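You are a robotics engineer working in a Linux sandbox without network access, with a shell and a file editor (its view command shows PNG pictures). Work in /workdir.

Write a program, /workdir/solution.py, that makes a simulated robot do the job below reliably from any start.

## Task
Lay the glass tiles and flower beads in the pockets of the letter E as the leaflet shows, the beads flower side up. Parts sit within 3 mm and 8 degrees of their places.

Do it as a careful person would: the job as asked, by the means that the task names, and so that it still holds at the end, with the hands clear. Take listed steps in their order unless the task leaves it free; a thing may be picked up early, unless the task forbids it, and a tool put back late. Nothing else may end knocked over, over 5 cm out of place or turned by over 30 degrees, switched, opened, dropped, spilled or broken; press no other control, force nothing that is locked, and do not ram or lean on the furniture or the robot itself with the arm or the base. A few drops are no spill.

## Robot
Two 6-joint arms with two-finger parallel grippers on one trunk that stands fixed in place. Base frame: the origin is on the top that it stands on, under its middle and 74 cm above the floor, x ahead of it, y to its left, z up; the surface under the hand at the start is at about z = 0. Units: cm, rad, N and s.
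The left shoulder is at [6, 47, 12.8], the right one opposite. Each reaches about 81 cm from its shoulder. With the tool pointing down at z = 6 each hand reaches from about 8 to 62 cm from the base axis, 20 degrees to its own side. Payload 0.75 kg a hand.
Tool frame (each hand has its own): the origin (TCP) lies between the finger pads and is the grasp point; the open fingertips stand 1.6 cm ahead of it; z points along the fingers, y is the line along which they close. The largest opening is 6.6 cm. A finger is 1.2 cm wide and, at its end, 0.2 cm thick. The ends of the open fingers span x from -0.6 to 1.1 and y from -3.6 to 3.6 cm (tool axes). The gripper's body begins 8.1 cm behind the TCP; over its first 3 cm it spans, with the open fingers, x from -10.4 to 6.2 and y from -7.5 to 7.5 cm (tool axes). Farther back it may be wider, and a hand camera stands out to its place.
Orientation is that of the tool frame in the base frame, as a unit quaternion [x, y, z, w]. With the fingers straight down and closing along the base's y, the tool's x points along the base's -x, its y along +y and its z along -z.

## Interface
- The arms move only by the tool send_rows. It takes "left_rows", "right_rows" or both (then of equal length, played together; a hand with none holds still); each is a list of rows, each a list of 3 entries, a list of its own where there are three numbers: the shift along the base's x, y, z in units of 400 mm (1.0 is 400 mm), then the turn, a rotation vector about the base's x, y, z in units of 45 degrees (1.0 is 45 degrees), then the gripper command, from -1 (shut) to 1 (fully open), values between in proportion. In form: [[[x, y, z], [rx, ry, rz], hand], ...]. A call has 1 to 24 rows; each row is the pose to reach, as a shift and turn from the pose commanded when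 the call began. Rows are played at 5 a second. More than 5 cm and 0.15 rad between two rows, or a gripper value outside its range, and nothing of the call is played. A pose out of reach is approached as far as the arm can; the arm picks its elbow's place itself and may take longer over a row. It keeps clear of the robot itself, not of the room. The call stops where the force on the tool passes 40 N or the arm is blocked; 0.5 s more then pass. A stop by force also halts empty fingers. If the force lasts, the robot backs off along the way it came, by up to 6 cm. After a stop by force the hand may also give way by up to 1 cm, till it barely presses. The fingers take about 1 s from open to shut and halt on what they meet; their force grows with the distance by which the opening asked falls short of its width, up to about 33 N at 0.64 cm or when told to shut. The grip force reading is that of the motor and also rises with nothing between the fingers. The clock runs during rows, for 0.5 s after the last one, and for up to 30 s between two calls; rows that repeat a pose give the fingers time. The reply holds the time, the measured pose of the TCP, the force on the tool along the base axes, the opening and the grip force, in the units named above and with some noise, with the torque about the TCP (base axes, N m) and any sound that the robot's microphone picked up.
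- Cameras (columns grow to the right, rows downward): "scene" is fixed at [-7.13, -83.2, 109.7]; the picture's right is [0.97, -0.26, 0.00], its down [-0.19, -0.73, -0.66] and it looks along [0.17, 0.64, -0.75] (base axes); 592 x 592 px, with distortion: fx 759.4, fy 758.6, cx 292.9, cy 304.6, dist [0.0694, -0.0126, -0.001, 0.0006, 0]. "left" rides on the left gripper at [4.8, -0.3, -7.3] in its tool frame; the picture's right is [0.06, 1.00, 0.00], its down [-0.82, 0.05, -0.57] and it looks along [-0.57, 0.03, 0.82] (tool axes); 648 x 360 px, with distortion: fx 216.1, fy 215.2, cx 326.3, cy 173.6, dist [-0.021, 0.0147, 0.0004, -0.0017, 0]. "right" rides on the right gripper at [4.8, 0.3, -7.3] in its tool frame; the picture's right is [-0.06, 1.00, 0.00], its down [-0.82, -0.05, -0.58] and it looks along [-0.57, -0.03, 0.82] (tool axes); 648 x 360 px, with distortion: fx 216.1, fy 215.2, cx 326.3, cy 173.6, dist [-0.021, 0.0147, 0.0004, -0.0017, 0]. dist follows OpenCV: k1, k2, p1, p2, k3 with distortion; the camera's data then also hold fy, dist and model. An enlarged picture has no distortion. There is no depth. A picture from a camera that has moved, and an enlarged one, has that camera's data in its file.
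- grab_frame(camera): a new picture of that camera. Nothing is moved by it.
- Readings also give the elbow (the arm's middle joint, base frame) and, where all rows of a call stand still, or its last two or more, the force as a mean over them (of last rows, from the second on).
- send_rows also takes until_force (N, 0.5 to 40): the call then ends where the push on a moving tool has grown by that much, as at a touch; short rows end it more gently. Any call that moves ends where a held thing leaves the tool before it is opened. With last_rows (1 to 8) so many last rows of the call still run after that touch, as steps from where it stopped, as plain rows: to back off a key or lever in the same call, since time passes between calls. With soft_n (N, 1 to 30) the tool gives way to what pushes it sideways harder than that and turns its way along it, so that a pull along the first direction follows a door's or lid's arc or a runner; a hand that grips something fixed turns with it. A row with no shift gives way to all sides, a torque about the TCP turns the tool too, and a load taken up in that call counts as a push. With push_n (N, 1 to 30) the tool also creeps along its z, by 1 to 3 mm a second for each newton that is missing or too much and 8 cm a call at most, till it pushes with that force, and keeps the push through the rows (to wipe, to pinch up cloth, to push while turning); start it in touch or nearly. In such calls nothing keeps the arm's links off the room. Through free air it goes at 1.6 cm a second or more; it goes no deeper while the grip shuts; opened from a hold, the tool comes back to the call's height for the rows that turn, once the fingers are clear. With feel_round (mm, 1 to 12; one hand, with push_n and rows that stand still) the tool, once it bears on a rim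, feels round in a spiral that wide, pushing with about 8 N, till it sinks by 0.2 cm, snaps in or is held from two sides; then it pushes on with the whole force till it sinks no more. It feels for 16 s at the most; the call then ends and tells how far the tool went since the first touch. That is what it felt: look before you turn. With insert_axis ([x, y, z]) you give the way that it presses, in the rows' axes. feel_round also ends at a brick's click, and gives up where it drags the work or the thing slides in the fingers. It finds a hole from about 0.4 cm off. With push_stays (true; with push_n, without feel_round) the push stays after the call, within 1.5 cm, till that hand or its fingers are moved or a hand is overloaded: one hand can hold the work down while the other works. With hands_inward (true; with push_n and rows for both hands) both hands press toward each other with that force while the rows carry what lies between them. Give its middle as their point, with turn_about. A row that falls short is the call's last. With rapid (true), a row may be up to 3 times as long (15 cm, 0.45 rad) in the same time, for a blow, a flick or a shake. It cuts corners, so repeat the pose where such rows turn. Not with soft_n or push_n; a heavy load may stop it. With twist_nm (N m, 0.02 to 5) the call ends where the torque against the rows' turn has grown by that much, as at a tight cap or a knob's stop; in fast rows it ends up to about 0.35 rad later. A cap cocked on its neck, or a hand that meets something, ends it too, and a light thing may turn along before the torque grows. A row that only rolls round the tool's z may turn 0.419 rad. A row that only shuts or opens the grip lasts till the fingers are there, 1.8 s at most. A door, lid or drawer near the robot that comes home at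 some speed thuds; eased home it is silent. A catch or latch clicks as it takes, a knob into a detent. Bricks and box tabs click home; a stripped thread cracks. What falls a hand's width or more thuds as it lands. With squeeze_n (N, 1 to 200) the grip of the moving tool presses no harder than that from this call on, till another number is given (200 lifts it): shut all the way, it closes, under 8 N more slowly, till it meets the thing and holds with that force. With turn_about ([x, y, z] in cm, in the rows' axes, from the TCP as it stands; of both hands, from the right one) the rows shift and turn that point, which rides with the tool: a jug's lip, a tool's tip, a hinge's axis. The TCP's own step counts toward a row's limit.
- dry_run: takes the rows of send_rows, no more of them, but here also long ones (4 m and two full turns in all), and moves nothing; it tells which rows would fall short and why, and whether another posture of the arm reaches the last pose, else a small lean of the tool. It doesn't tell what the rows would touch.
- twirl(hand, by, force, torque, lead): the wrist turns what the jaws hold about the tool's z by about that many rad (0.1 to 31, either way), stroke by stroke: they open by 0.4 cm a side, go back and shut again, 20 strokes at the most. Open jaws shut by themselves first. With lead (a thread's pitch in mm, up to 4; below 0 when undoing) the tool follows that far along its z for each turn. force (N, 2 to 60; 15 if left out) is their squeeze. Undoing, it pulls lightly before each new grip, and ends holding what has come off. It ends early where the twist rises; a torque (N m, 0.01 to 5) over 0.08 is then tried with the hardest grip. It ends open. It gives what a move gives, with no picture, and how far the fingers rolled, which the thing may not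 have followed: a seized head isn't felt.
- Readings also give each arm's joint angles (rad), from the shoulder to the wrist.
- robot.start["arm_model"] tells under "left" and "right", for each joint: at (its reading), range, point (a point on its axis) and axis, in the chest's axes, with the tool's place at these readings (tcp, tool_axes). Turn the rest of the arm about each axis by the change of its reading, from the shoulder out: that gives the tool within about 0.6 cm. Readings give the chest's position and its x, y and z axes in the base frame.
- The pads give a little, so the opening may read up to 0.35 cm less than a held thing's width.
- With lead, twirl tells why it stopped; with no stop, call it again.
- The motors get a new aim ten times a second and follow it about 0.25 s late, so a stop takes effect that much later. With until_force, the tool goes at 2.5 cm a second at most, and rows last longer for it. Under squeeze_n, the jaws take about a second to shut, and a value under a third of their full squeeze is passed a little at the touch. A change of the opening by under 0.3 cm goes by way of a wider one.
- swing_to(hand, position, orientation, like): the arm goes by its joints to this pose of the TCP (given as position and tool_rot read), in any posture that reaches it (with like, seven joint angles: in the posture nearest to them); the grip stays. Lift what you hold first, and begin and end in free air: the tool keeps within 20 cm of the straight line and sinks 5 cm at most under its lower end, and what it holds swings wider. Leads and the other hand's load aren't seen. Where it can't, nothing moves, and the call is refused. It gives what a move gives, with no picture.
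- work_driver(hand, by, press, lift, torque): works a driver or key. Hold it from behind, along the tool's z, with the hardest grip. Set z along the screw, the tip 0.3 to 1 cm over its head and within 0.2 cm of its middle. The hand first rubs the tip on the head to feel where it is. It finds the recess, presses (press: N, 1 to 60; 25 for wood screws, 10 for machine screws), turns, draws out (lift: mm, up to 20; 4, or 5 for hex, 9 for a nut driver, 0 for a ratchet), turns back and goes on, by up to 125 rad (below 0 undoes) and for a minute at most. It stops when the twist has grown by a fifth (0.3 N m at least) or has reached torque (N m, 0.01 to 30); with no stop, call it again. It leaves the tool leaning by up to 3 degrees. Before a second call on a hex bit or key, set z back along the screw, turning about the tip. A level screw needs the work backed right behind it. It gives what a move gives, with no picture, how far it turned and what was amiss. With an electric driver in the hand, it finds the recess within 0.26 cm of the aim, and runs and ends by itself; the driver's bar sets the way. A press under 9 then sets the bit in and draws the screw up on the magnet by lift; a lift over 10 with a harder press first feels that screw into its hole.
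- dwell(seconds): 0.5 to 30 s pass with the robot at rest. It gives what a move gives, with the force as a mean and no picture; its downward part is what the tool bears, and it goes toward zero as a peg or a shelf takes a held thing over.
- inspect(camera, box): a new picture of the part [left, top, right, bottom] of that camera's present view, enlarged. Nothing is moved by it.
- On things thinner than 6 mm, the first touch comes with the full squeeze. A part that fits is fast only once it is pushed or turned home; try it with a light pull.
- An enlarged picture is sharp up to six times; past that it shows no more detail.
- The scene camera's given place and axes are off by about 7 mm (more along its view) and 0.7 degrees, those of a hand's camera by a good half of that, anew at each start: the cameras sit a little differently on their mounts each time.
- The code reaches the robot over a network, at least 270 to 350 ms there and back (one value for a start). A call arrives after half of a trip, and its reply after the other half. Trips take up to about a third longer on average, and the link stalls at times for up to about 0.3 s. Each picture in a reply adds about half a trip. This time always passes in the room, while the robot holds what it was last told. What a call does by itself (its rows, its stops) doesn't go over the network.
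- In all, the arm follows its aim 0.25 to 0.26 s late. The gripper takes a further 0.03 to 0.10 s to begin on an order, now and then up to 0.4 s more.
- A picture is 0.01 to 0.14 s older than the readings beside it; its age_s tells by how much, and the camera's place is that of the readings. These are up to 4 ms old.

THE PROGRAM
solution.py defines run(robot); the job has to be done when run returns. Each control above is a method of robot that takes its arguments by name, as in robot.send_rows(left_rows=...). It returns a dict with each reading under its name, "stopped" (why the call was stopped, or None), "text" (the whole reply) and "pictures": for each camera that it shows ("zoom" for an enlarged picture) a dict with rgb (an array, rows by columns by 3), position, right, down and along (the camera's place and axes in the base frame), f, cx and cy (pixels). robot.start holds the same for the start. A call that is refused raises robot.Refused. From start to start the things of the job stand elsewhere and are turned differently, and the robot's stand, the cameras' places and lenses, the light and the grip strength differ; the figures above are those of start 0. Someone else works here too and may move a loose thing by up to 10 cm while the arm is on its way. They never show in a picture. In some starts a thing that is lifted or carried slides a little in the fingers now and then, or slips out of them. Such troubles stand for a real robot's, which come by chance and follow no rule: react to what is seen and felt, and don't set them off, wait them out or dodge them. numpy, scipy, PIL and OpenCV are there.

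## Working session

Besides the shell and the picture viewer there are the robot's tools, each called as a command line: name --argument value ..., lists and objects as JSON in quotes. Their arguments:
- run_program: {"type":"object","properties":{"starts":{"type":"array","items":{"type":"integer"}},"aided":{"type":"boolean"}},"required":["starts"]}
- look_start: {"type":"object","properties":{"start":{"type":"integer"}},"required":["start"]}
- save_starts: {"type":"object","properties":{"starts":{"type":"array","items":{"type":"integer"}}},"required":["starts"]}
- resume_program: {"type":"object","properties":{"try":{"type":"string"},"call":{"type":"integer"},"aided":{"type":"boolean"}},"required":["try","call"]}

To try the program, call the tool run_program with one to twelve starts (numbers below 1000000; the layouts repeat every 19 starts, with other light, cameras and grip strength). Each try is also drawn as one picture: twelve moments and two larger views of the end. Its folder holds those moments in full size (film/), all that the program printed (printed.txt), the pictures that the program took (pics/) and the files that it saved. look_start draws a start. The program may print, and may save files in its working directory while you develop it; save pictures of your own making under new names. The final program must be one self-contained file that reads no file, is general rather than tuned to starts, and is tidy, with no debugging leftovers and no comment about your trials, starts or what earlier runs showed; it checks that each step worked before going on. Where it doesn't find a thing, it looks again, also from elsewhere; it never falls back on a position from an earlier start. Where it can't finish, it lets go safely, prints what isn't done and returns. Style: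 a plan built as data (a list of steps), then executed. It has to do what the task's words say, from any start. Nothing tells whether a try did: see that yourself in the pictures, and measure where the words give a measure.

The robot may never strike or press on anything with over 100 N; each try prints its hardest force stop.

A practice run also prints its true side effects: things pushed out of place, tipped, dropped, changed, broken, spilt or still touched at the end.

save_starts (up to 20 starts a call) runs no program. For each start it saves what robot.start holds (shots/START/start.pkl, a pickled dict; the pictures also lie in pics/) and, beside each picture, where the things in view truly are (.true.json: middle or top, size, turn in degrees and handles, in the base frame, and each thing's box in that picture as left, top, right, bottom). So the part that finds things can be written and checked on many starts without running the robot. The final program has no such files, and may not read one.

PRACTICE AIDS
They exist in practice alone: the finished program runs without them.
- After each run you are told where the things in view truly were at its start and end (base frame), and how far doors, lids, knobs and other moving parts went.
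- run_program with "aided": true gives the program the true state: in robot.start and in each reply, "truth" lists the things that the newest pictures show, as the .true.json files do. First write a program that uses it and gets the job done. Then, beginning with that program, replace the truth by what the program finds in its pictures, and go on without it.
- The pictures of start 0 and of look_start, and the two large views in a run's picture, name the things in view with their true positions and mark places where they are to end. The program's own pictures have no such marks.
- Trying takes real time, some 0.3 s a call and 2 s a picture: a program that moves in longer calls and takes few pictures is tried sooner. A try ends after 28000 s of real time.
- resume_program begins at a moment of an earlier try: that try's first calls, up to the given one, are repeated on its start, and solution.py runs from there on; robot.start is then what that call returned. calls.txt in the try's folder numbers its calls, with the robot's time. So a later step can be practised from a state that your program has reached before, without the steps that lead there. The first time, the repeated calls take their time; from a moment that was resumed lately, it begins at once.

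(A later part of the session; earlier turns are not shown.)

View /workdir/pics/scenes0.png

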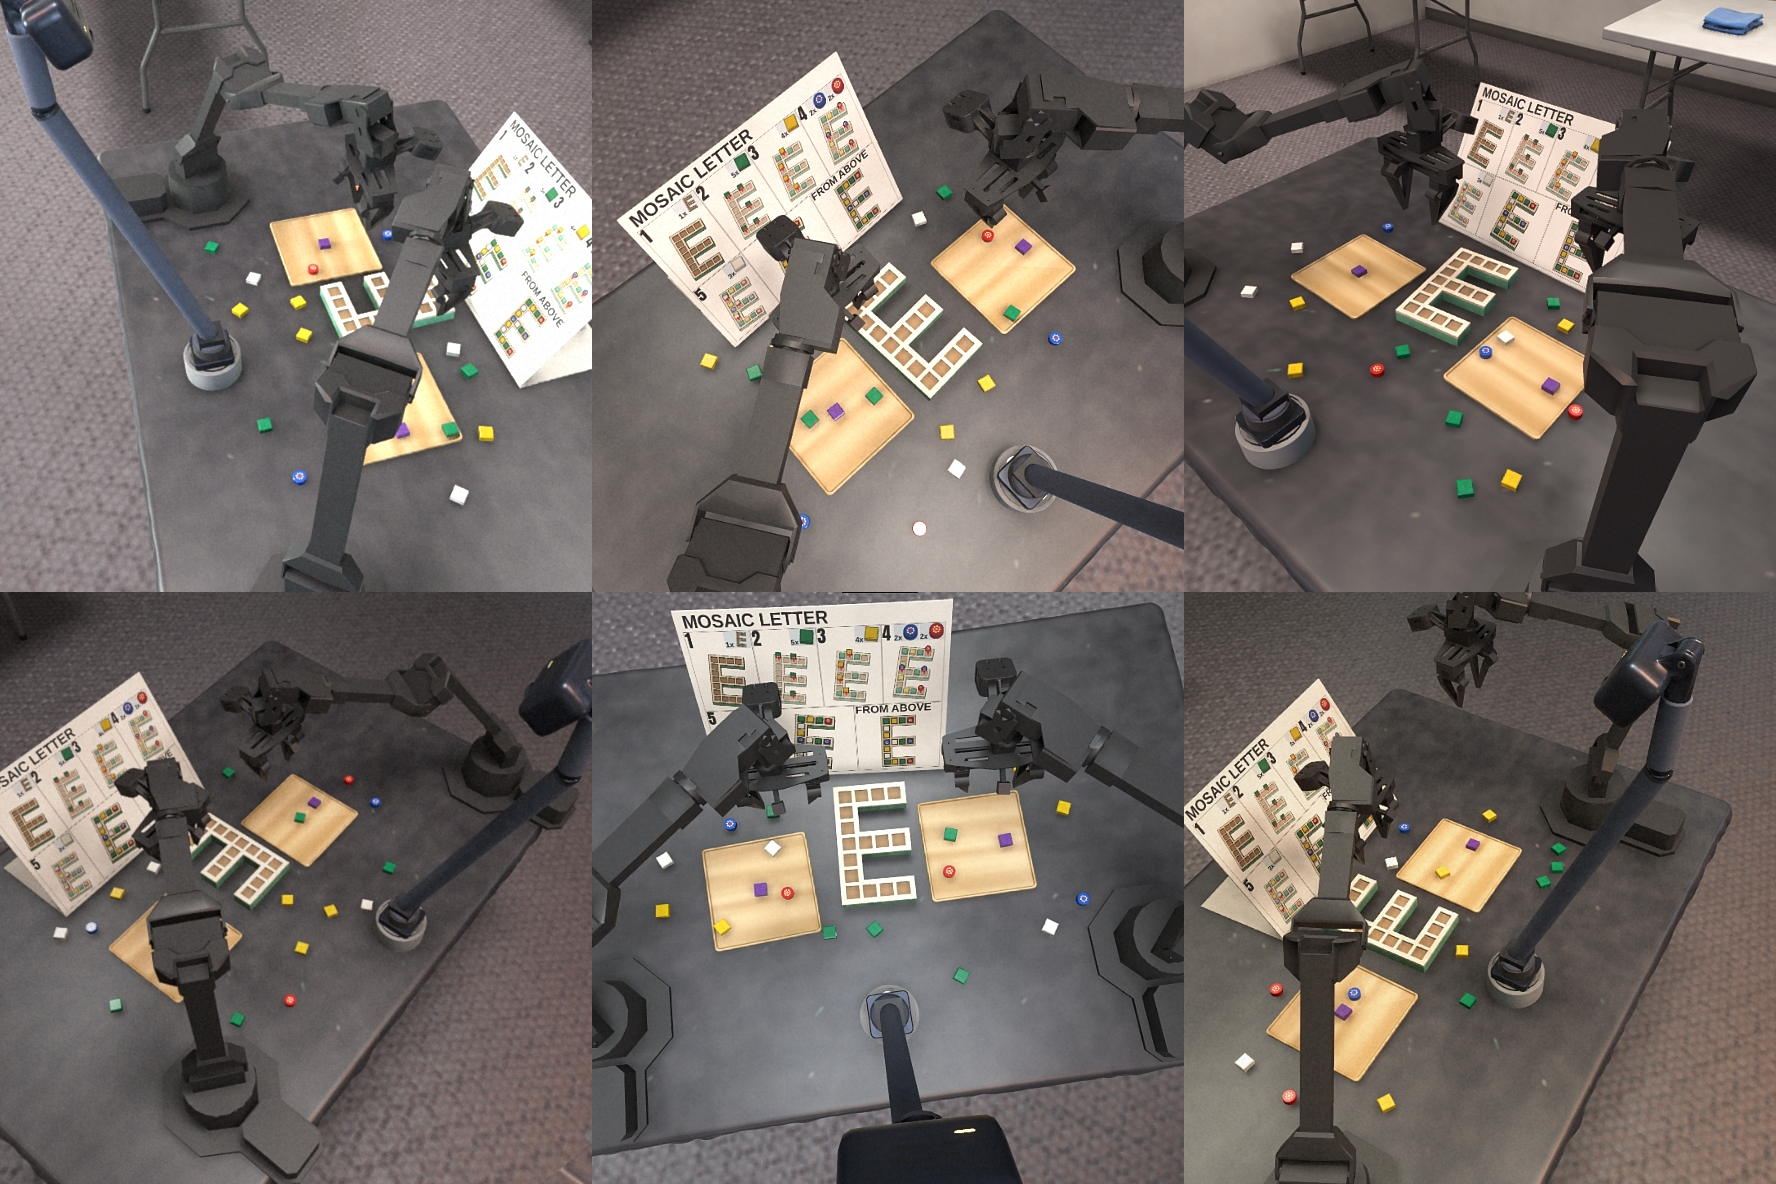

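View /workdir/pics/scenes6.png

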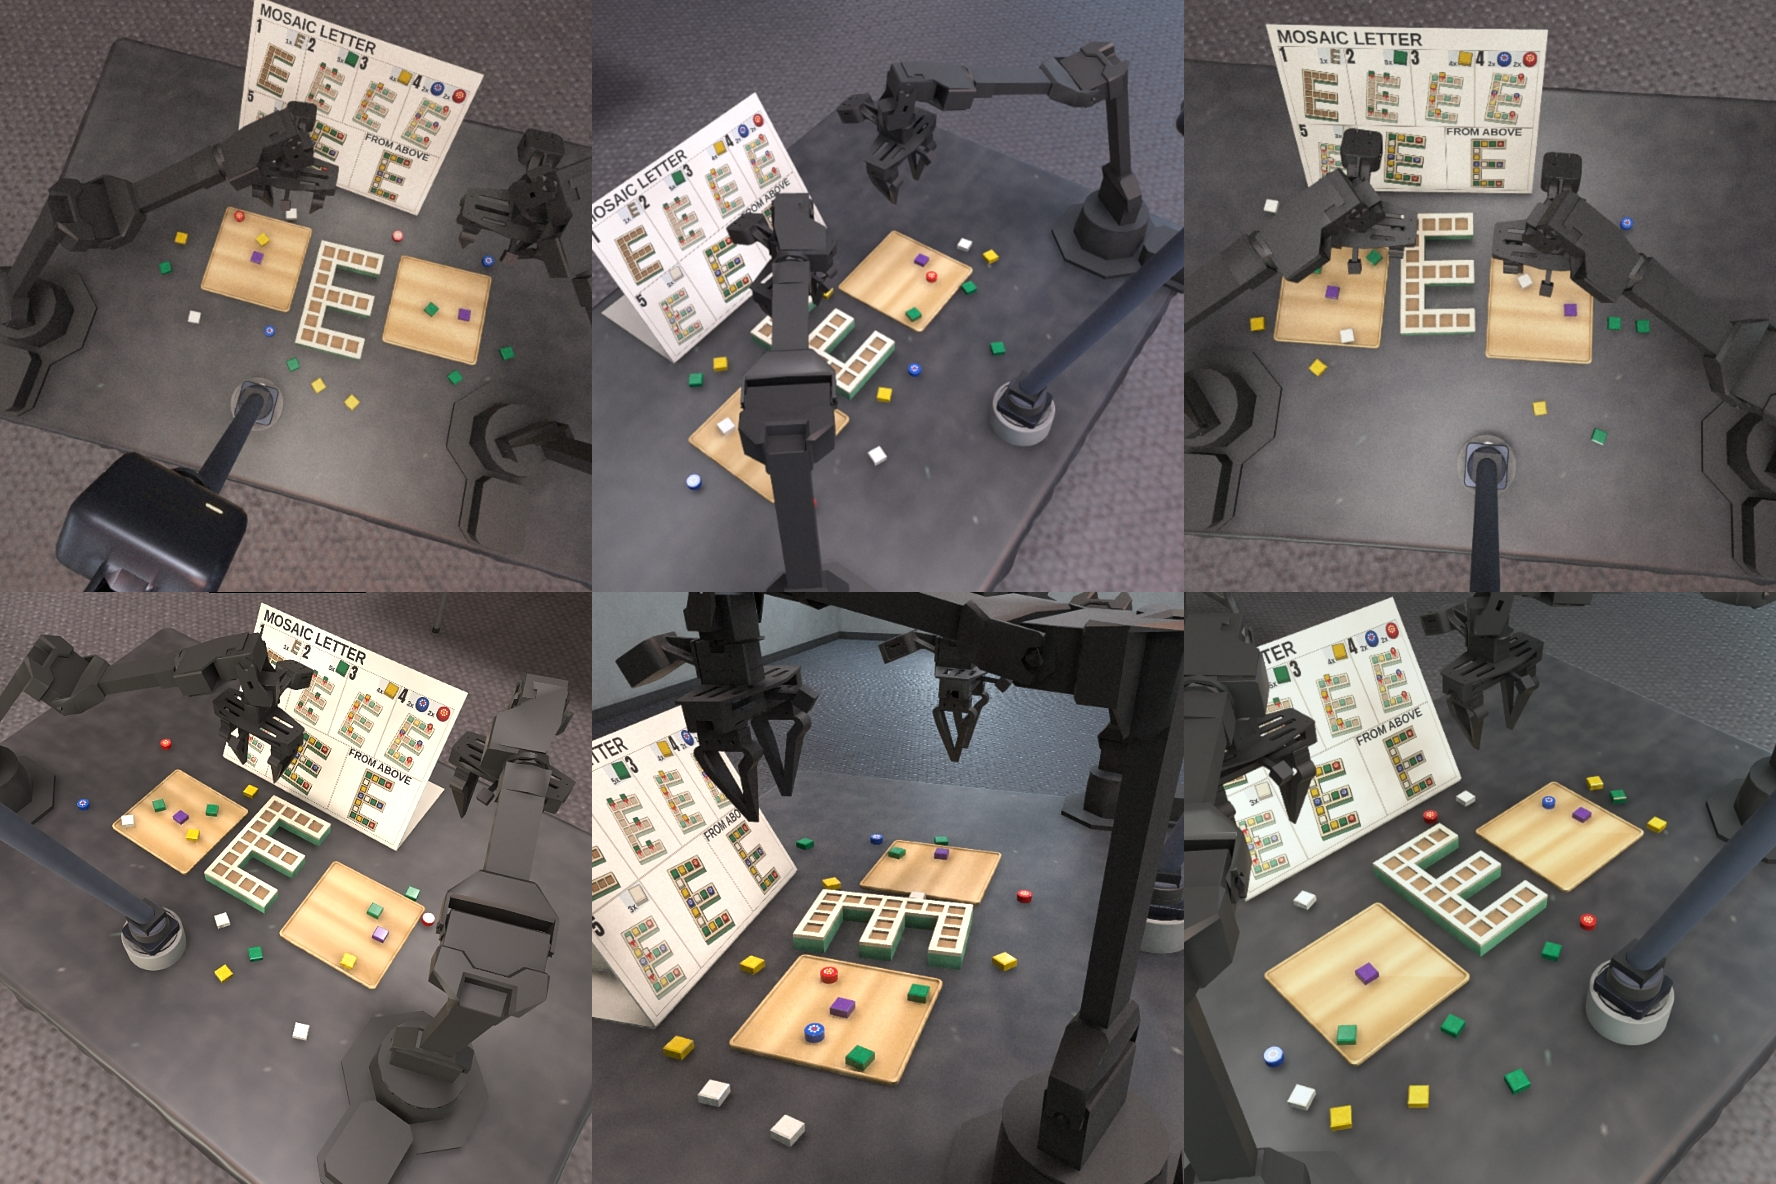

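View /workdir/pics/scenes12.png

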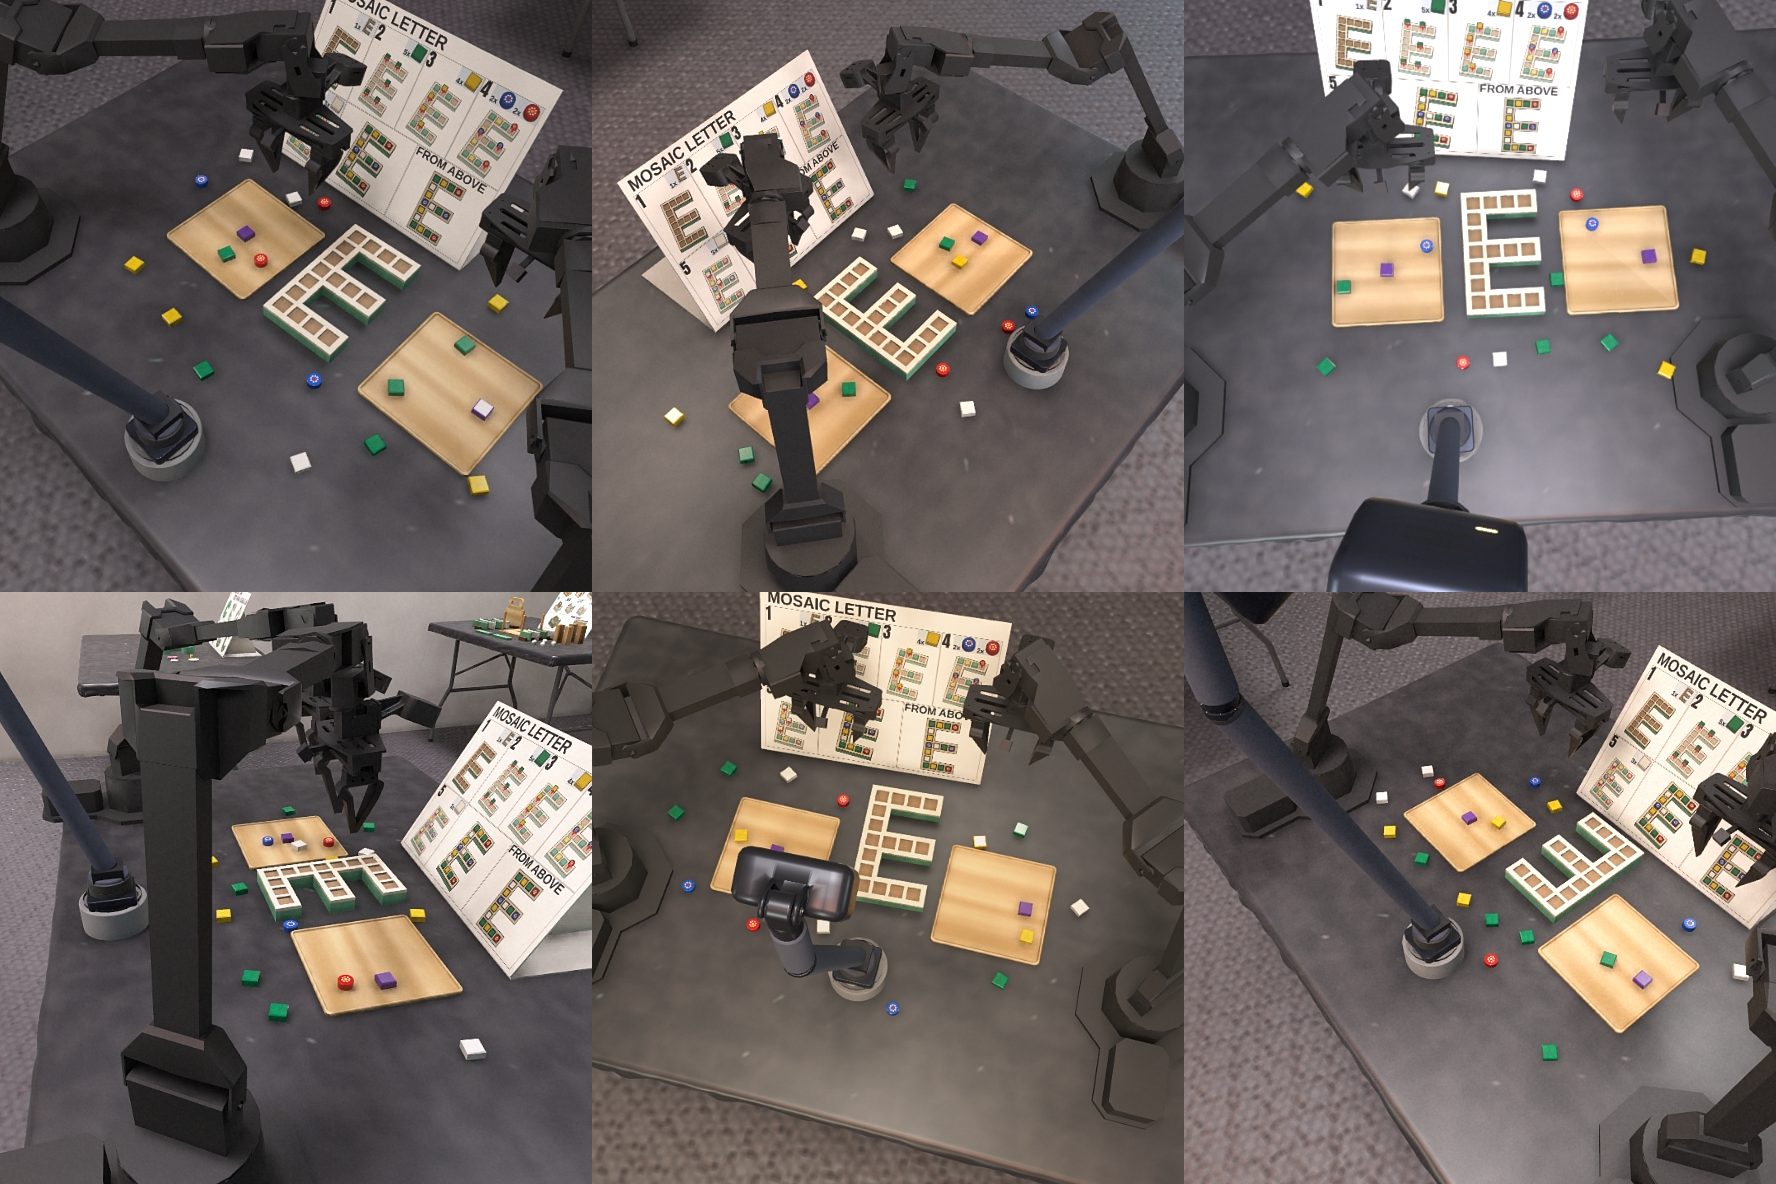

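```bash
cd /workdir; python3 -c "
import json,pickle,numpy as np
for i in range(19):
    th={}
    for c in ['scene','left','right']:
        for t in json.load(open(f'shots/{i}/pics/000_{c}.true.json'))['things']:
            th[(t['name'],tuple(t['centre']))]=t
    d=pickle.load(open(f'shots/{i}/start.pkl','rb'))
    print('== start',i,len(th),'L',d['left_position'],'R',d['right_position'],'cam',d['pictures']['scene']['position'],d['pictures']['scene']['f'], d['pictures']['left']['f'], d['pictures']['left']['rgb'].shape, d['arm_model']['left']['point'][1],d['chest position'])
    print('   ', '; '.join(f\"{t['name'][:6]} {t['centre']} {t['yaw']:.0f}\"+(f\" TILT{t['tilt']}\" if t['tilt'] else '') for t in th.values()))
"
```

```text
== start 0 16 L [28.22, 5.71, 27.19] R [31.99, -14.88, 27.27] cam [ -7.13 -83.2  109.7 ] 759.4 216.1 (360, 648, 3) [6.0, 47.0, 0.0] [0.01, -0.01, 12.79]
    pocket [34.9, 6.2, 1.3] 92; glass  [49.9, 27.9, 0.6] -94; glass  [7.4, 11.8, 0.6] 34; glass  [5.3, 30.1, 0.6] -34; flower [40.0, 40.0, 0.6] 62; glass  [11.7, 19.4, 0.6] -35; glass  [18.7, 10.9, 0.6] 106; flower [41.6, 24.4, 0.6] 133; glass  [43.0, -7.3, 0.6] -26; glass  [6.0, -14.5, 0.6] -180; flower [9.1, -25.4, 0.6] -110; glass  [41.3, -25.3, 0.6] 72; glass  [32.6, -34.5, 0.6] 47; glass  [43.9, -12.6, 0.6] -72; glass  [17.6, 2.8, 0.6] 50; glass  [35.8, -23.3, 1.0] -179
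== start 1 16 L [34.33, 7.99, 21.42] R [29.11, -20.05, 26.62] cam [ 8.13 20.04 98.21] 584.8 216.1 (360, 648, 3) [6.0, 47.0, 0.0] [-0.02, -0.02, 12.79]
    pocket [30.4, -3.8, 1.3] -86; glass  [30.0, 19.0, 1.0] -179; glass  [43.5, 15.8, 0.6] -171; glass  [42.7, 21.0, 0.6] 161; flower [5.6, 17.0, 0.6] 39; glass  [8.0, 6.5, 0.6] 102; glass  [49.6, 25.5, 0.6] 119; flower [18.5, 29.9, 0.6] -85; glass  [43.4, 6.6, 0.6] 129; glass  [46.3, -28.0, 0.6] 85; flower [12.2, -21.6, 0.6] 153; glass  [13.2, 3.6, 0.6] 52; glass  [45.5, -20.5, 0.6] 158; glass  [25.7, 8.5, 1.0] 2; glass  [14.6, -7.1, 0.6] 78; glass  [20.4, -19.4, 1.0] -169
== start 2 16 L [35.08, 3.39, 21.34] R [37.3, -31.03, 23.82] cam [-18.4  -51.4   68.87] 551.9 216.1 (360, 648, 3) [6.0, 47.0, 0.0] [0.01, -0.0, 12.81]
    pocket [40.6, 0.4, 1.3] -81; glass  [23.3, -1.8, 0.6] -124; glass  [9.3, 8.6, 0.6] 140; glass  [50.1, -14.5, 0.6] 130; flower [17.7, -1.6, 0.6] 78; glass  [30.3, 36.0, 0.6] 47; glass  [19.6, 21.7, 0.6] -19; flower [47.5, 27.1, 0.6] 114; glass  [15.9, 31.3, 0.6] -146; glass  [43.6, -36.7, 0.6] 75; flower [32.0, -12.9, 1.0] 147; glass  [46.5, -19.6, 0.6] 1; glass  [36.9, -13.4, 1.0] -9; glass  [18.6, -17.6, 0.6] 115; glass  [16.0, -30.4, 0.6] -77; glass  [11.0, -26.2, 0.6] -42
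== start 3 16 L [35.1, 22.63, 21.71] R [35.06, -4.24, 21.46] cam [-25.94  68.92 123.43] 703.7 216.1 (360, 648, 3) [6.0, 47.0, 0.0] [-0.01, -0.01, 12.81]
    pocket [37.6, 8.7, 1.3] 91; glass  [32.4, 46.9, 0.6] 52; glass  [50.2, 29.2, 0.6] 23; glass  [12.7, 34.9, 0.6] -74; flower [7.4, 25.9, 0.6] -66; glass  [52.1, 42.8, 0.6] -57; glass  [12.5, 15.7, 0.6] 109; flower [48.3, 38.1, 0.6] 93; glass  [49.0, 19.9, 0.6] -161; glass  [9.8, -11.2, 0.6] 103; flower [22.3, -24.3, 0.6] -74; glass  [13.2, 5.2, 0.6] -30; glass  [8.1, -0.5, 0.6] -65; glass  [32.9, -10.0, 1.0] 115; glass  [21.7, 8.7, 0.6] 129; glass  [54.2, -10.3, 0.6] 85
== start 4 16 L [33.34, 11.32, 21.56] R [30.06, -18.49, 24.57] cam [ -3.69   0.63 105.97] 599.6 216.1 (360, 648, 3) [6.0, 47.0, 0.0] [-0.0, -0.0, 12.81]
    pocket [30.7, -1.6, 1.3] -93; glass  [15.7, 8.4, 0.6] 178; glass  [23.8, 37.2, 0.6] 87; glass  [39.7, 16.0, 0.6] 177; flower [23.8, 15.0, 1.0] 142; glass  [33.1, 36.2, 0.6] -65; glass  [19.3, 26.9, 1.0] 122; flower [38.3, 23.9, 0.6] 169; glass  [32.5, 16.7, 1.0] -47; glass  [30.5, -15.7, 1.0] -20; flower [15.3, -36.9, 0.6] -178; glass  [32.7, -37.1, 0.6] 66; glass  [11.1, -30.2, 0.6] 146; glass  [15.2, 0.4, 0.6] -57; glass  [42.1, -30.6, 0.6] -96; glass  [4.9, -13.3, 0.6] 143
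== start 5 16 L [28.8, -0.52, 21.4] R [29.46, -35.15, 30.36] cam [-29.32  67.51 114.17] 763.9 216.1 (360, 648, 3) [6.0, 47.0, 0.0] [0.02, 0.01, 12.78]
    pocket [26.8, -0.2, 1.3] -88; glass  [36.9, 11.9, 0.6] 97; glass  [7.5, 30.1, 0.6] 149; glass  [5.5, 7.4, 0.6] -5; flower [21.5, 36.7, 0.6] -137; glass  [28.2, 21.3, 1.0] -29; glass  [11.6, -1.3, 0.6] -151; flower [23.4, 16.1, 1.0] 79; glass  [31.6, 35.4, 0.6] 172; glass  [5.3, -28.4, 0.6] 33; flower [38.0, -22.7, 0.6] -123; glass  [24.3, -34.7, 0.6] 160; glass  [34.9, -13.2, 0.6] 44; glass  [6.0, -23.6, 0.6] 144; glass  [24.5, -15.8, 1.0] 152; glass  [7.2, -33.2, 0.6] 69
== start 6 16 L [35.23, 2.8, 20.19] R [29.98, -29.17, 32.26] cam [ -4.09  -7.24 104.31] 522.7 216.1 (360, 648, 3) [6.0, 47.0, 0.0] [-0.02, -0.0, 12.81]
    pocket [24.6, -10.4, 1.3] -90; glass  [9.3, -4.6, 0.6] 37; glass  [33.0, 8.4, 1.0] 145; glass  [22.0, 26.1, 0.6] -146; flower [36.8, 14.5, 1.0] -112; glass  [40.4, 4.1, 0.6] 106; glass  [29.0, 25.0, 0.6] -87; flower [14.6, 1.8, 0.6] -57; glass  [13.5, 17.2, 0.6] 94; glass  [15.2, -36.0, 0.6] -39; flower [40.6, -38.0, 0.6] 172; glass  [6.6, -10.4, 0.6] -43; glass  [48.1, -32.8, 0.6] 49; glass  [22.6, -44.9, 0.6] 34; glass  [5.2, -17.5, 0.6] -120; glass  [27.4, -28.8, 1.0] 153
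== start 7 16 L [32.02, 14.74, 21.56] R [32.67, -13.18, 25.9] cam [-20.46  68.09 109.67] 770.3 216.1 (360, 648, 3) [6.0, 47.0, 0.0] [-0.01, 0.0, 12.81]
    pocket [36.6, 6.4, 1.3] -91; glass  [40.1, 18.0, 1.0] 159; glass  [48.5, 20.3, 0.6] -47; glass  [49.6, 25.2, 0.6] -50; glass  [15.5, 19.4, 0.6] 67; glass  [21.2, 9.2, 0.6] 25; flower [36.3, 39.4, 0.6] -53; glass  [38.9, 29.3, 1.0] -106; glass  [21.8, -19.8, 0.6] -25; flower [19.8, 2.0, 0.6] 146; glass  [43.7, -3.4, 0.6] -84; glass  [28.4, -29.1, 0.6] 97; glass  [10.2, -10.3, 0.6] -45; glass  [22.6, -29.2, 0.6] -24; glass  [26.7, -8.1, 1.0] -111; flower [29.0, -17.8, 1.0] -51
== start 8 16 L [29.43, 19.58, 26.75] R [28.3, -5.84, 26.82] cam [  6.29   1.57 103.79] 592.1 216.1 (360, 648, 3) [6.0, 47.0, 0.0] [0.0, -0.01, 12.78]
    pocket [33.0, 11.3, 1.3] -85; glass  [32.5, 33.7, 1.0] 175; glass  [21.2, 42.6, 0.6] 101; glass  [35.1, 23.2, 1.0] -127; flower [32.2, 44.0, 0.6] 21; glass  [20.3, 26.4, 1.0] -164; glass  [14.3, 30.9, 0.6] -35; flower [43.0, 34.2, 0.6] -21; glass  [43.6, 43.3, 0.6] 85; glass  [26.1, -26.4, 0.6] -83; flower [45.3, -22.9, 0.6] 111; glass  [42.7, -9.9, 0.6] -170; glass  [32.8, -4.7, 1.0] -151; glass  [6.1, -19.2, 0.6] -108; glass  [10.1, -8.7, 0.6] -77; glass  [26.3, -21.2, 0.6] 1
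== start 9 16 L [28.8, -0.53, 21.39] R [33.8, -37.25, 27.59] cam [-26.39 -47.09  92.58] 613.9 216.1 (360, 648, 3) [6.0, 47.0, 0.0] [0.01, 0.01, 12.8]
    pocket [26.6, -3.9, 1.3] -87; glass  [22.7, 20.4, 1.0] -34; glass  [21.1, 10.2, 1.0] 119; glass  [28.0, 11.3, 1.0] -150; flower [36.3, 31.1, 0.6] -102; glass  [10.1, -6.2, 0.6] -33; glass  [36.6, 8.5, 0.6] -173; flower [14.2, 32.5, 0.6] -96; glass  [16.2, 22.4, 1.0] 137; glass  [34.7, -30.1, 0.6] 100; flower [33.5, -40.3, 0.6] 88; glass  [16.5, -28.4, 1.0] -168; glass  [1.9, -29.1, 0.6] -67; glass  [8.4, -14.9, 0.6] 47; glass  [2.3, -13.0, 0.6] -105; glass  [27.5, -26.7, 1.0] 95
== start 10 16 L [37.8, 34.79, 27.93] R [28.68, -3.05, 24.01] cam [ 7.5  91.08 49.68] 697.9 216.1 (360, 648, 3) [6.0, 47.0, 0.0] [0.0, -0.0, 12.81]
    pocket [34.0, 11.2, 1.3] 96; glass  [25.5, 24.6, 1.0] -178; glass  [47.4, 24.7, 0.6] -11; glass  [28.1, 37.4, 1.0] -13; flower [37.0, 24.4, 1.0] 137; glass  [40.0, 46.2, 0.6] -179; glass  [47.1, 41.4, 0.6] -3; flower [34.2, 35.2, 1.0] -150; glass  [31.1, 48.3, 0.6] -101; glass  [34.6, -21.4, 0.6] -68; flower [45.8, -18.8, 0.6] 93; glass  [46.6, 0.4, 0.6] -44; glass  [32.6, 0.8, 0.6] -87; glass  [57.1, -12.9, 0.6] -108; glass  [17.3, 13.9, 0.6] 143; glass  [40.3, -13.4, 1.0] 167
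== start 11 16 L [34.03, 24.25, 24.14] R [33.68, -10.36, 21.5] cam [-25.1   52.05  73.68] 728.4 216.1 (360, 648, 3) [6.0, 47.0, 0.0] [0.02, -0.03, 12.78]
    pocket [30.0, 0.0, 1.3] -90; glass  [2.6, 17.1, 0.6] 73; glass  [9.0, 26.3, 0.6] 136; glass  [20.8, 27.1, 1.0] 138; flower [12.6, -8.0, 0.6] -169; glass  [18.0, 35.6, 0.6] -62; glass  [13.0, 34.0, 0.6] 145; flower [24.6, 34.8, 0.6] 154; glass  [43.4, 17.2, 0.6] 19; glass  [13.1, 17.1, 0.6] -164; flower [33.8, -24.0, 1.0] 48; glass  [32.2, -34.0, 0.6] 59; glass  [44.5, -15.5, 0.6] 0; glass  [12.6, -0.4, 0.6] 26; glass  [18.4, -32.2, 0.6] 4; glass  [27.2, -33.7, 0.6] -125
== start 12 16 L [33.87, 9.48, 21.44] R [38.9, -24.82, 21.59] cam [-18.39 -41.26  89.67] 717.0 216.1 (360, 648, 3) [6.0, 47.0, 0.0] [-0.0, -0.0, 12.8]
    pocket [35.7, 0.7, 1.3] -87; glass  [11.0, 5.2, 0.6] 80; glass  [16.0, 27.9, 0.6] 100; glass  [27.8, 19.0, 1.0] 73; flower [30.8, 14.1, 1.0] 144; glass  [44.4, 20.2, 0.6] -23; glass  [13.7, 15.7, 0.6] 84; flower [36.0, 34.6, 0.6] 7; glass  [46.1, 34.0, 0.6] -145; glass  [40.9, -18.8, 1.0] 174; flower [21.1, -7.2, 0.6] 165; glass  [25.0, -32.9, 0.6] 52; glass  [10.8, -14.6, 0.6] 65; glass  [28.3, -16.2, 1.0] 133; glass  [50.9, -17.6, 0.6] -1; glass  [19.8, -19.8, 0.6] 77
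== start 13 16 L [35.55, 21.86, 21.59] R [34.86, -5.62, 21.4] cam [-26.8   69.77 115.58] 798.9 216.1 (360, 648, 3) [6.0, 47.0, 0.0] [-0.01, 0.01, 12.81]
    pocket [25.0, 10.0, 1.3] -90; glass  [18.8, 44.7, 0.6] 9; glass  [37.3, 46.1, 0.6] 2; glass  [23.9, 43.2, 0.6] 54; flower [10.5, 11.3, 0.6] -84; glass  [3.0, 14.4, 0.6] 138; glass  [41.2, 23.4, 0.6] -163; flower [29.5, 28.4, 1.0] 68; glass  [40.7, -1.5, 0.6] -65; glass  [26.7, -10.3, 1.0] -168; flower [6.0, -8.0, 0.6] 107; glass  [22.3, -8.5, 1.0] -178; glass  [36.0, -6.5, 0.6] -24; glass  [19.6, 24.4, 1.0] -136; glass  [40.5, 14.7, 0.6] 169; glass  [41.6, -17.5, 0.6] -149
== start 14 16 L [34.47, 7.1, 21.4] R [43.48, -31.18, 21.58] cam [ -6.7   -3.91 105.16] 632.4 216.1 (360, 648, 3) [6.0, 47.0, 0.0] [-0.01, -0.01, 12.81]
    pocket [30.0, -10.0, 1.3] -90; glass  [25.3, 17.4, 1.0] 90; glass  [42.9, -0.1, 0.6] 164; glass  [11.7, 20.4, 0.6] -136; flower [11.2, -2.3, 0.6] -160; glass  [11.4, -8.5, 0.6] -179; glass  [44.1, 24.5, 0.6] -37; flower [32.0, 3.0, 1.0] -141; glass  [43.0, 5.5, 0.6] 52; glass  [13.2, -15.9, 0.6] -173; flower [34.5, -26.2, 1.0] -171; glass  [27.6, -43.9, 0.6] 162; glass  [44.3, -17.8, 0.6] -100; glass  [13.3, -27.0, 0.6] 36; glass  [8.2, -35.9, 0.6] 150; glass  [24.8, -19.2, 0.6] 2
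== start 15 16 L [34.46, 7.29, 21.43] R [31.41, -16.07, 21.59] cam [  5.   -82.33  52.68] 590.7 216.1 (360, 648, 3) [6.0, 47.0, 0.0] [0.0, 0.0, 12.8]
    pocket [35.0, 0.0, 1.3] -90; glass  [50.7, 21.1, 0.6] -110; glass  [17.0, 14.7, 0.6] -77; glass  [37.0, 33.7, 0.6] 98; flower [40.3, 16.1, 1.0] -45; glass  [45.8, 10.3, 0.6] -142; glass  [45.7, -11.7, 0.6] 69; flower [29.0, 19.7, 1.0] 144; glass  [34.3, 16.2, 1.0] -71; glass  [20.2, 3.9, 0.6] -171; flower [25.5, -9.4, 0.6] -81; glass  [16.1, -3.6, 0.6] -97; glass  [39.2, -39.3, 0.6] -98; glass  [17.0, -19.9, 0.6] -23; glass  [38.7, 9.1, 0.6] 83; glass  [19.0, -27.4, 0.6] -23
== start 16 16 L [33.13, 12.01, 21.48] R [31.56, -15.8, 27.79] cam [-36.22 -12.76 131.97] 798.9 216.1 (360, 648, 3) [6.0, 47.0, 0.0] [-0.0, 0.01, 12.81]
    pocket [24.1, -0.9, 1.3] -87; glass  [21.2, 40.0, 0.6] 65; glass  [32.4, 33.6, 0.6] -17; flower [3.8, 19.8, 0.6] 24; glass  [34.0, 22.4, 0.6] -126; glass  [19.5, 27.0, 1.0] 16; flower [7.9, 33.1, 0.6] 40; glass  [6.4, 7.9, 0.6] -165; glass  [4.4, -23.7, 0.6] 74; flower [-4.8, -7.2, 0.6] -117; glass  [28.9, -15.1, 0.6] -73; glass  [20.7, -34.6, 0.6] -130; glass  [13.1, -26.6, 1.0] 87; glass  [33.2, -21.9, 0.6] -9; flower [31.2, 11.1, 0.6] -15; leafle [49.1, 8.7, 13.3] -87
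== start 17 16 L [34.04, 9.2, 21.57] R [33.97, -24.23, 21.73] cam [-24.05 -44.52  87.1 ] 591.0 216.1 (360, 648, 3) [6.0, 47.0, 0.0] [0.0, 0.01, 12.8]
    pocket [30.8, -1.6, 1.3] 90; glass  [11.5, -1.2, 0.6] -36; glass  [10.3, 5.3, 0.6] 129; glass  [9.9, 17.6, 0.6] 38; flower [24.3, 31.7, 0.6] -79; glass  [12.8, 35.8, 0.6] 148; glass  [9.0, 27.1, 0.6] 144; flower [39.9, 19.6, 0.6] -88; glass  [24.5, 36.2, 0.6] -118; glass  [13.9, -7.7, 0.6] -29; flower [37.2, -23.0, 0.6] 15; glass  [26.7, 15.5, 1.0] -168; glass  [36.5, -34.0, 0.6] 39; glass  [21.4, -19.4, 1.0] 28; glass  [38.4, 12.0, 0.6] 72; glass  [3.3, -25.0, 0.6] 143
== start 18 16 L [32.27, 14.11, 21.55] R [32.61, -13.28, 21.53] cam [  2.81  16.4  105.61] 652.7 216.1 (360, 648, 3) [6.0, 47.0, 0.0] [-0.0, 0.0, 12.78]
    pocket [38.2, 11.2, 1.3] -90; glass  [51.1, 31.5, 0.6] -147; glass  [35.4, 49.2, 0.6] 130; glass  [39.3, -4.5, 1.0] 64; flower [26.4, 27.4, 1.0] 66; glass  [18.6, 40.2, 0.6] 106; glass  [42.7, 36.5, 1.0] -5; flower [18.6, 29.9, 0.6] -31; glass  [52.0, 1.1, 0.6] 113; glass  [17.7, -6.1, 0.6] -151; flower [12.4, -9.9, 0.6] -7; glass  [12.3, 12.5, 0.6] -21; glass  [28.1, -5.3, 1.0] 60; glass  [25.5, -25.3, 0.6] 22; glass  [33.7, -3.1, 1.0] -83; glass  [35.1, -23.5, 0.6] -56
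```

look_start --start 4

```text
clock: 0.0
left_position: [33.34, 11.32, 21.56]
left_tool_rot: [0.003, 1.0, 0.005, -0.005]
left_ft_force: [0.4, -0.4, -0.4]
left_ft_torque: [0.04, -0.02, 0.0]
left_grip_width: 6.59
left_grasp_force: 0.0
left_joint angles: [0.916, 0.328, 0.0, 1.168, 0.002, 1.66, 0.908]
left_elbow: [15.32, 34.9, 39.29]
right_position: [30.06, -18.49, 24.57]
right_tool_rot: [-0.003, 1.0, -0.004, -0.005]
right_ft_force: [0.3, 0.4, 0.3]
right_ft_torque: [0.0, 0.0, 0.02]
right_grip_width: 6.59
right_grasp_force: 0.1
right_joint angles: [0.869, 0.058, 0.0, 1.443, 0.002, 1.655, 0.864]
right_elbow: [10.91, -41.1, 42.4]
chest position: [-0.0, -0.0, 12.81]
chest axes: [[1.0, -0.0002, 0.0], [0.0002, 1.0, 0.0], [0.0, 0.0, 1.0]]
pictures: runs/002_start4/pics/000_scene.png, runs/002_start4/pics/000_right.png, runs/002_start4/pics/000_left.png
```

```bash
cd /workdir; python3 -c "
import cv2,numpy as np
a=cv2.imread('runs/002_start4/pics/000_scene.png')
cv2.imwrite('pics/v.png',cv2.resize(a,None,fx=2.5,fy=2.5,interpolation=cv2.INTER_CUBIC))
"; cat shots/16/pics/000_scene.true.json | python3 -m json.tool | grep -A25 leafl; ls runs/002_start4 runs/002_start4/pics
```

```text
            "name": "leaflet",
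            "centre": [
                49.1,
                8.7,
                13.3
            ],
            "size": [
                42.0,
                19.3,
                26.5
            ],
            "yaw": -87.0,
            "tilt": 0,
            "foot_top_z": [
                0.0,
                26.5
            ],
            "box": [
                168,
                -1,
                420,
                193
            ]
        }
    ]
}
runs/002_start4:
pics

runs/002_start4/pics:
000_left.json
000_left.png
000_right.json
000_right.png
000_scene.json
000_scene.png
```

View /workdir/pics/v.png

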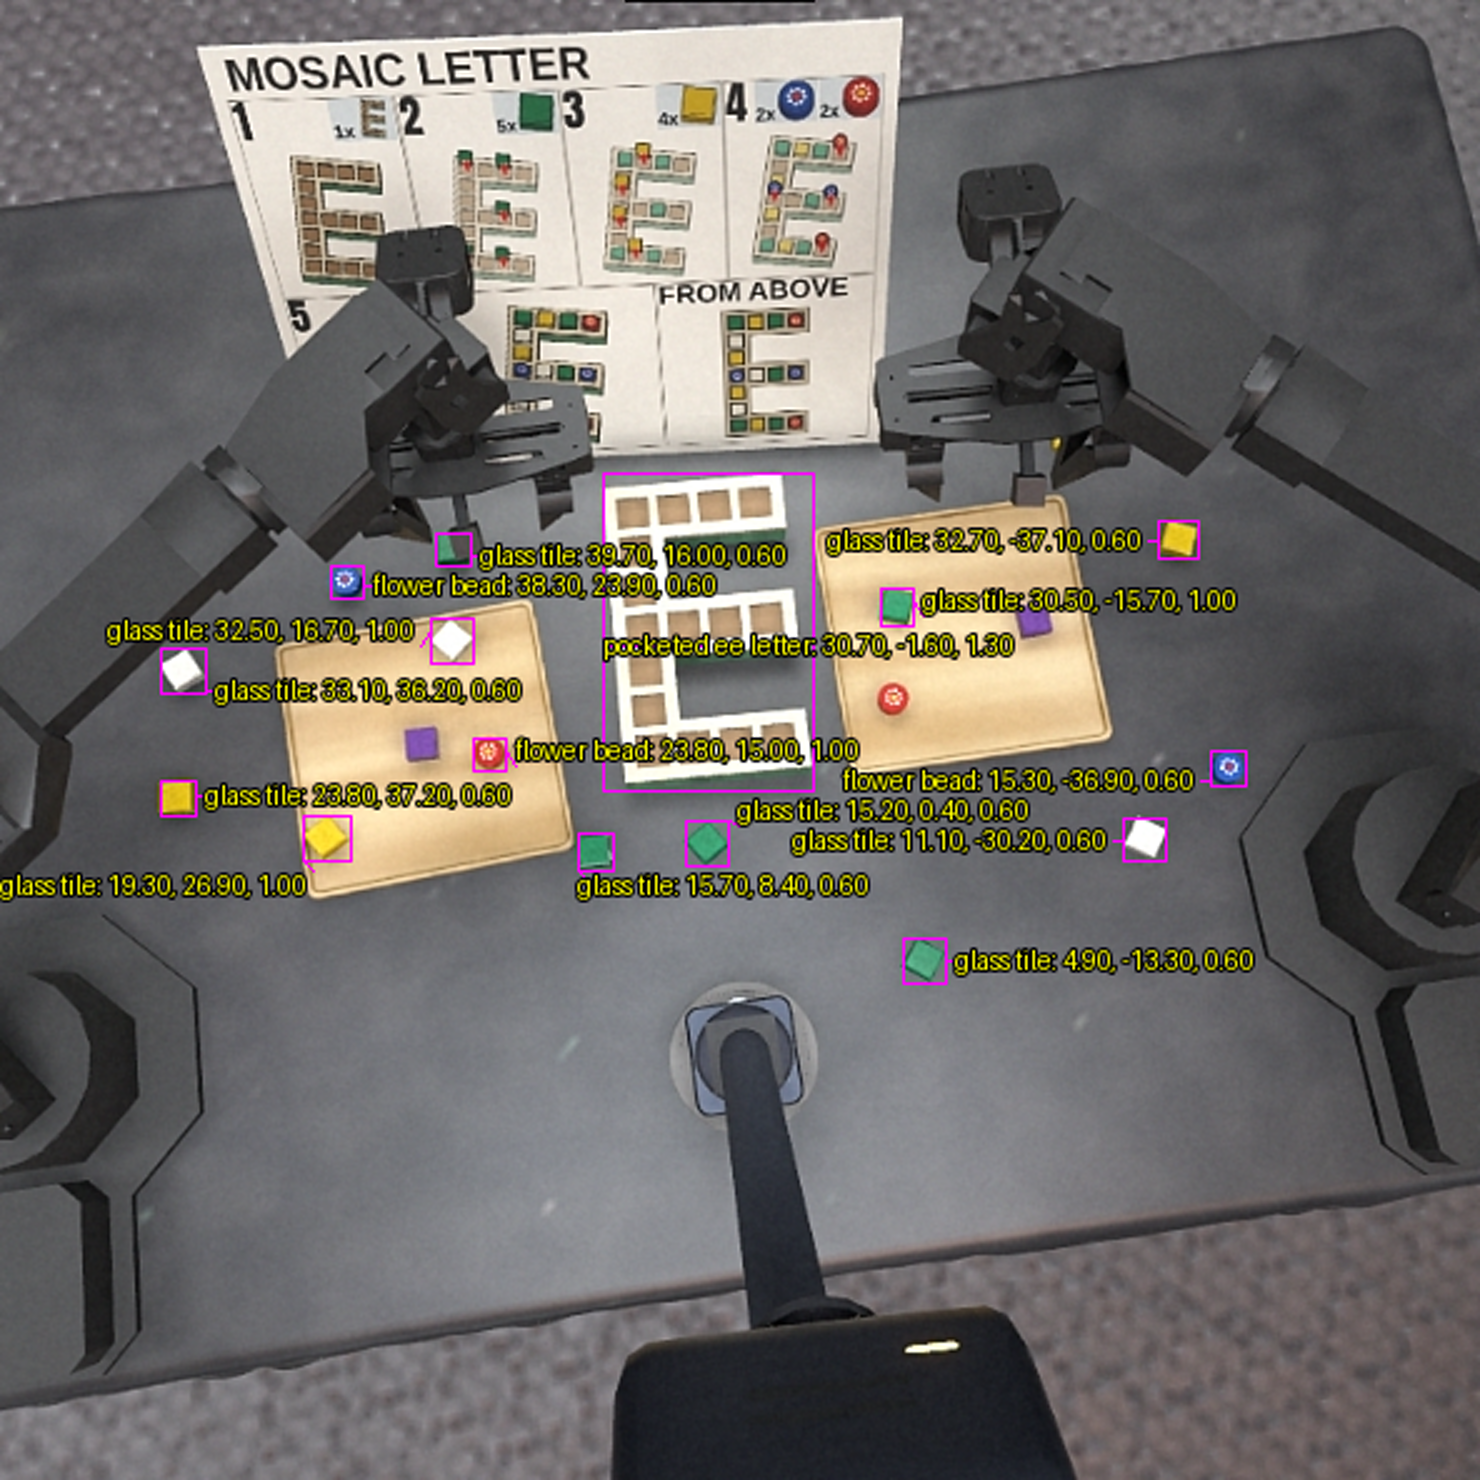

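```bash
cd /workdir; cat > solution.py <<'EOF'
import numpy as np, pickle, time, os
def run(robot):
    print(os.getcwd(), [m for m in dir(robot) if not m.startswith('_')])
    s=robot.start
    print(s.get('truth'))
    r=robot.inspect(camera='scene', box=[250,100,350,200])
    print(r['text']); print({k:{kk:(vv.shape if kk=='rgb' else vv) for kk,vv in v.items()} for k,v in r['pictures'].items()})
    r=robot.inspect(camera='scene', box=[230,180,370,320])
    r=robot.inspect(camera='left', box=[200,0,450,200])
    print(r['text']); print({k:{kk:(vv.shape if kk=='rgb' else vv) for kk,vv in v.items()} for k,v in r['pictures'].items()})
    r=robot.inspect(camera='left', box=[0,0,648,360])
    print(r['text']); print({k:{kk:(vv.shape if kk=='rgb' else vv) for kk,vv in v.items()} for k,v in r['pictures'].items()})
    for dy in (-20,-25,-30,-35):
        r=robot.dry_run(left_rows=[[[0,dy/40,-16/40],[0,0,0],1]])
        print(dy,r['text'], r.keys())
    t=time.time()
    r=robot.send_rows(left_rows=[[[0,-3*i/40,-2.5*i/40],[0,0,0],1] for i in range(1,5)])
    print(time.time()-t, r['text'], r['pictures'].keys(), r.keys())
    r=robot.dwell(seconds=1)
    print(r['text'], r['pictures'].keys())
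    r=robot.grab_frame(camera='left')
    print(r['text'], r['pictures'].keys())
    r=robot.inspect(camera='left', box=[200,0,450,200])
    r=robot.send_rows(left_rows=[[[0,0,0],[0,0,0],-0.3] ])
    print(r['text'], r['pictures'].keys())
    r=robot.inspect(camera='left', box=[250,100,400,220])
EOF
```

```text
(no output)
```

run_program --starts '[4]' --aided true

```text
start 4: the program ran to its end; ended at 10 s after 14 calls; force stops 0; side effects: none; picture: runs/003_start4/film.png
truly, at the start (base frame, cm): pocketed ee letter middle [30.7, -1.6, 1.3], turned -93.0 degrees; glass tile middle [15.7, 8.4, 0.6], turned 178.0 degrees; glass tile middle [23.8, 37.2, 0.6], turned 87.0 degrees; glass tile middle [39.7, 16.0, 0.6], turned 177.0 degrees; flower bead middle [23.8, 15.0, 1.0], turned 142.0 degrees; glass tile middle [33.1, 36.2, 0.6], turned -65.0 degrees; glass tile middle [19.3, 26.9, 1.0], turned 122.0 degrees; flower bead middle [38.3, 23.9, 0.6], turned 169.0 degrees; glass tile middle [32.5, 16.7, 1.0], turned -47.0 degrees; glass tile middle [30.5, -15.7, 1.0], turned -20.0 degrees; flower bead middle [15.3, -36.9, 0.6], turned -178.0 degrees; glass tile middle [32.7, -37.1, 0.6], turned 66.0 degrees; glass tile middle [11.1, -30.2, 0.6], turned 146.0 degrees; glass tile middle [15.2, 0.4, 0.6], turned -57.0 degrees; glass tile middle [42.1, -30.6, 0.6], turned -96.0 degrees; glass tile middle [4.9, -13.3, 0.6], turned 143.0 degrees
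truly, at the end (base frame, cm): pocketed ee letter middle [30.7, -1.6, 1.3], turned -93.0 degrees; glass tile middle [15.7, 8.4, 0.6], turned 178.0 degrees; glass tile middle [39.7, 16.0, 0.6], turned 177.0 degrees; flower bead middle [23.8, 15.0, 1.0], turned 142.0 degrees; glass tile middle [19.3, 26.9, 1.0], turned 122.0 degrees; flower bead middle [38.3, 23.9, 0.6], turned 169.0 degrees; glass tile middle [32.5, 16.7, 1.0], turned -47.0 degrees; glass tile middle [30.5, -15.7, 1.0], turned -20.0 degrees; flower bead middle [15.3, -36.9, 0.6], turned -178.0 degrees; glass tile middle [32.7, -37.1, 0.6], turned 66.0 degrees; glass tile middle [11.1, -30.2, 0.6], turned 146.0 degrees; glass tile middle [15.2, 0.4, 0.6], turned -57.0 degrees; glass tile middle [42.1, -30.6, 0.6], turned -96.0 degrees; glass tile middle [4.9, -13.3, 0.6], turned 143.0 degrees; flower bead middle [23.6, -14.3, 1.0], turned -24.0 degrees; leaflet middle [55.1, 3.4, 13.3], turned -95.0 degrees
rce: [1.5, 1.2, 1.9]
right_ft_torque: [-0.12, 0.05, -0.02]
right_grip_width: 6.59
right_grasp_force: 0.0
right_joint angles: [0.869, 0.058, 0.0, 1.445, 0.002, 1.655, 0.864]
right_elbow: [10.9, -41.19, 42.4]
left joints allow a turn about the tool's z of: [4.014, -1.92]
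chest position: [-0.0, -0.0, 12.81]
chest axes: [[1.0, 0.0, 0.0], [0.0, 1.0, 0.0], [0.0, 0.0, 1.0]] dict_keys([]) dict_keys(['stopped', 'text', 'clock', 'left_position', 'left_tool_rot', 'left_ft_force', 'left_ft_torque', 'left_grip_width', 'left_grasp_force', 'left_joint angles', 'left_elbow', 'right_position', 'right_tool_rot', 'right_ft_force', 'right_ft_torque', 'right_grip_width', 'right_grasp_force', 'right_joint angles', 'right_elbow', "left joints allow a turn about the tool's z of", 'chest position', 'chest axes', 'truth', 'pictures'])
clock: 6.7
left_position: [33.47, -0.45, 11.56]
left_tool_rot: [0.006, 1.0, 0.003, -0.003]
left_ft_force: [-6.1, 9.0, -2.3]
left_mean force: [-5.71, 9.75, -2.34]
left_ft_torque: [-0.19, -0.08, 0.0]
left_grip_width: 6.59
left_grasp_force: 0.0
left_joint angles: [1.045, 0.763, 0.0, 0.77, 0.003, 1.618, 1.033]
left_elbow: [18.59, 25.3, 30.41]
right_position: [30.05, -18.49, 24.54]
right_tool_rot: [-0.003, 1.0, -0.004, -0.005]
right_ft_force: [0.8, 0.8, 1.2]
right_mean force: [1.29, 1.43, 1.11]
right_ft_torque: [-0.1, 0.03, -0.01]
right_grip_width: 6.59
right_grasp_force: 0.0
right_joint angles: [0.869, 0.058, 0.0, 1.445, 0.002, 1.655, 0.864]
right_elbow: [10.9, -41.19, 42.4]
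chest position: [-0.0, -0.0, 12.81]
chest axes: [[1.0, 0.0, 0.0], [0.0, 1.0, 0.0], [0.0, 0.0, 1.0]] dict_keys([])
taken dict_keys(['left'])
clock: 9.3
left_position: [33.51, -0.54, 11.51]
left_tool_rot: [0.006, 1.0, 0.005, -0.004]
left_ft_force: [-5.1, 8.5, -1.9]
left_mean force: [-4.75, 8.38, -1.82]
left_ft_torque: [-0.16, -0.06, 0.0]
left_grip_width: 2.27
left_grasp_force: 0.0
left_joint angles: [1.045, 0.773, 0.0, 0.752, 0.003, 1.63, 1.033]
left_elbow: [18.6, 25.19, 30.11]
right_position: [30.05, -18.49, 24.53]
right_tool_rot: [-0.003, 1.0, -0.004, -0.005]
right_ft_force: [-0.5, 1.1, 1.0]
right_mean force: [0.77, 0.97, 0.93]
right_ft_torque: [-0.09, 0.05, -0.01]
right_grip_width: 6.59
right_grasp_force: 0.1
right_joint angles: [0.869, 0.056, 0.0, 1.445, 0.002, 1.655, 0.864]
right_elbow: [10.9, -41.19, 42.4]
left joints allow a turn about the tool's z of: [4.014, -1.92]
chest position: [-0.0, -0.0, 12.81]
chest axes: [[1.0, 0.0, 0.0], [0.0, 1.0, 0.0], [0.0, 0.0, 1.0]] dict_keys([])
```

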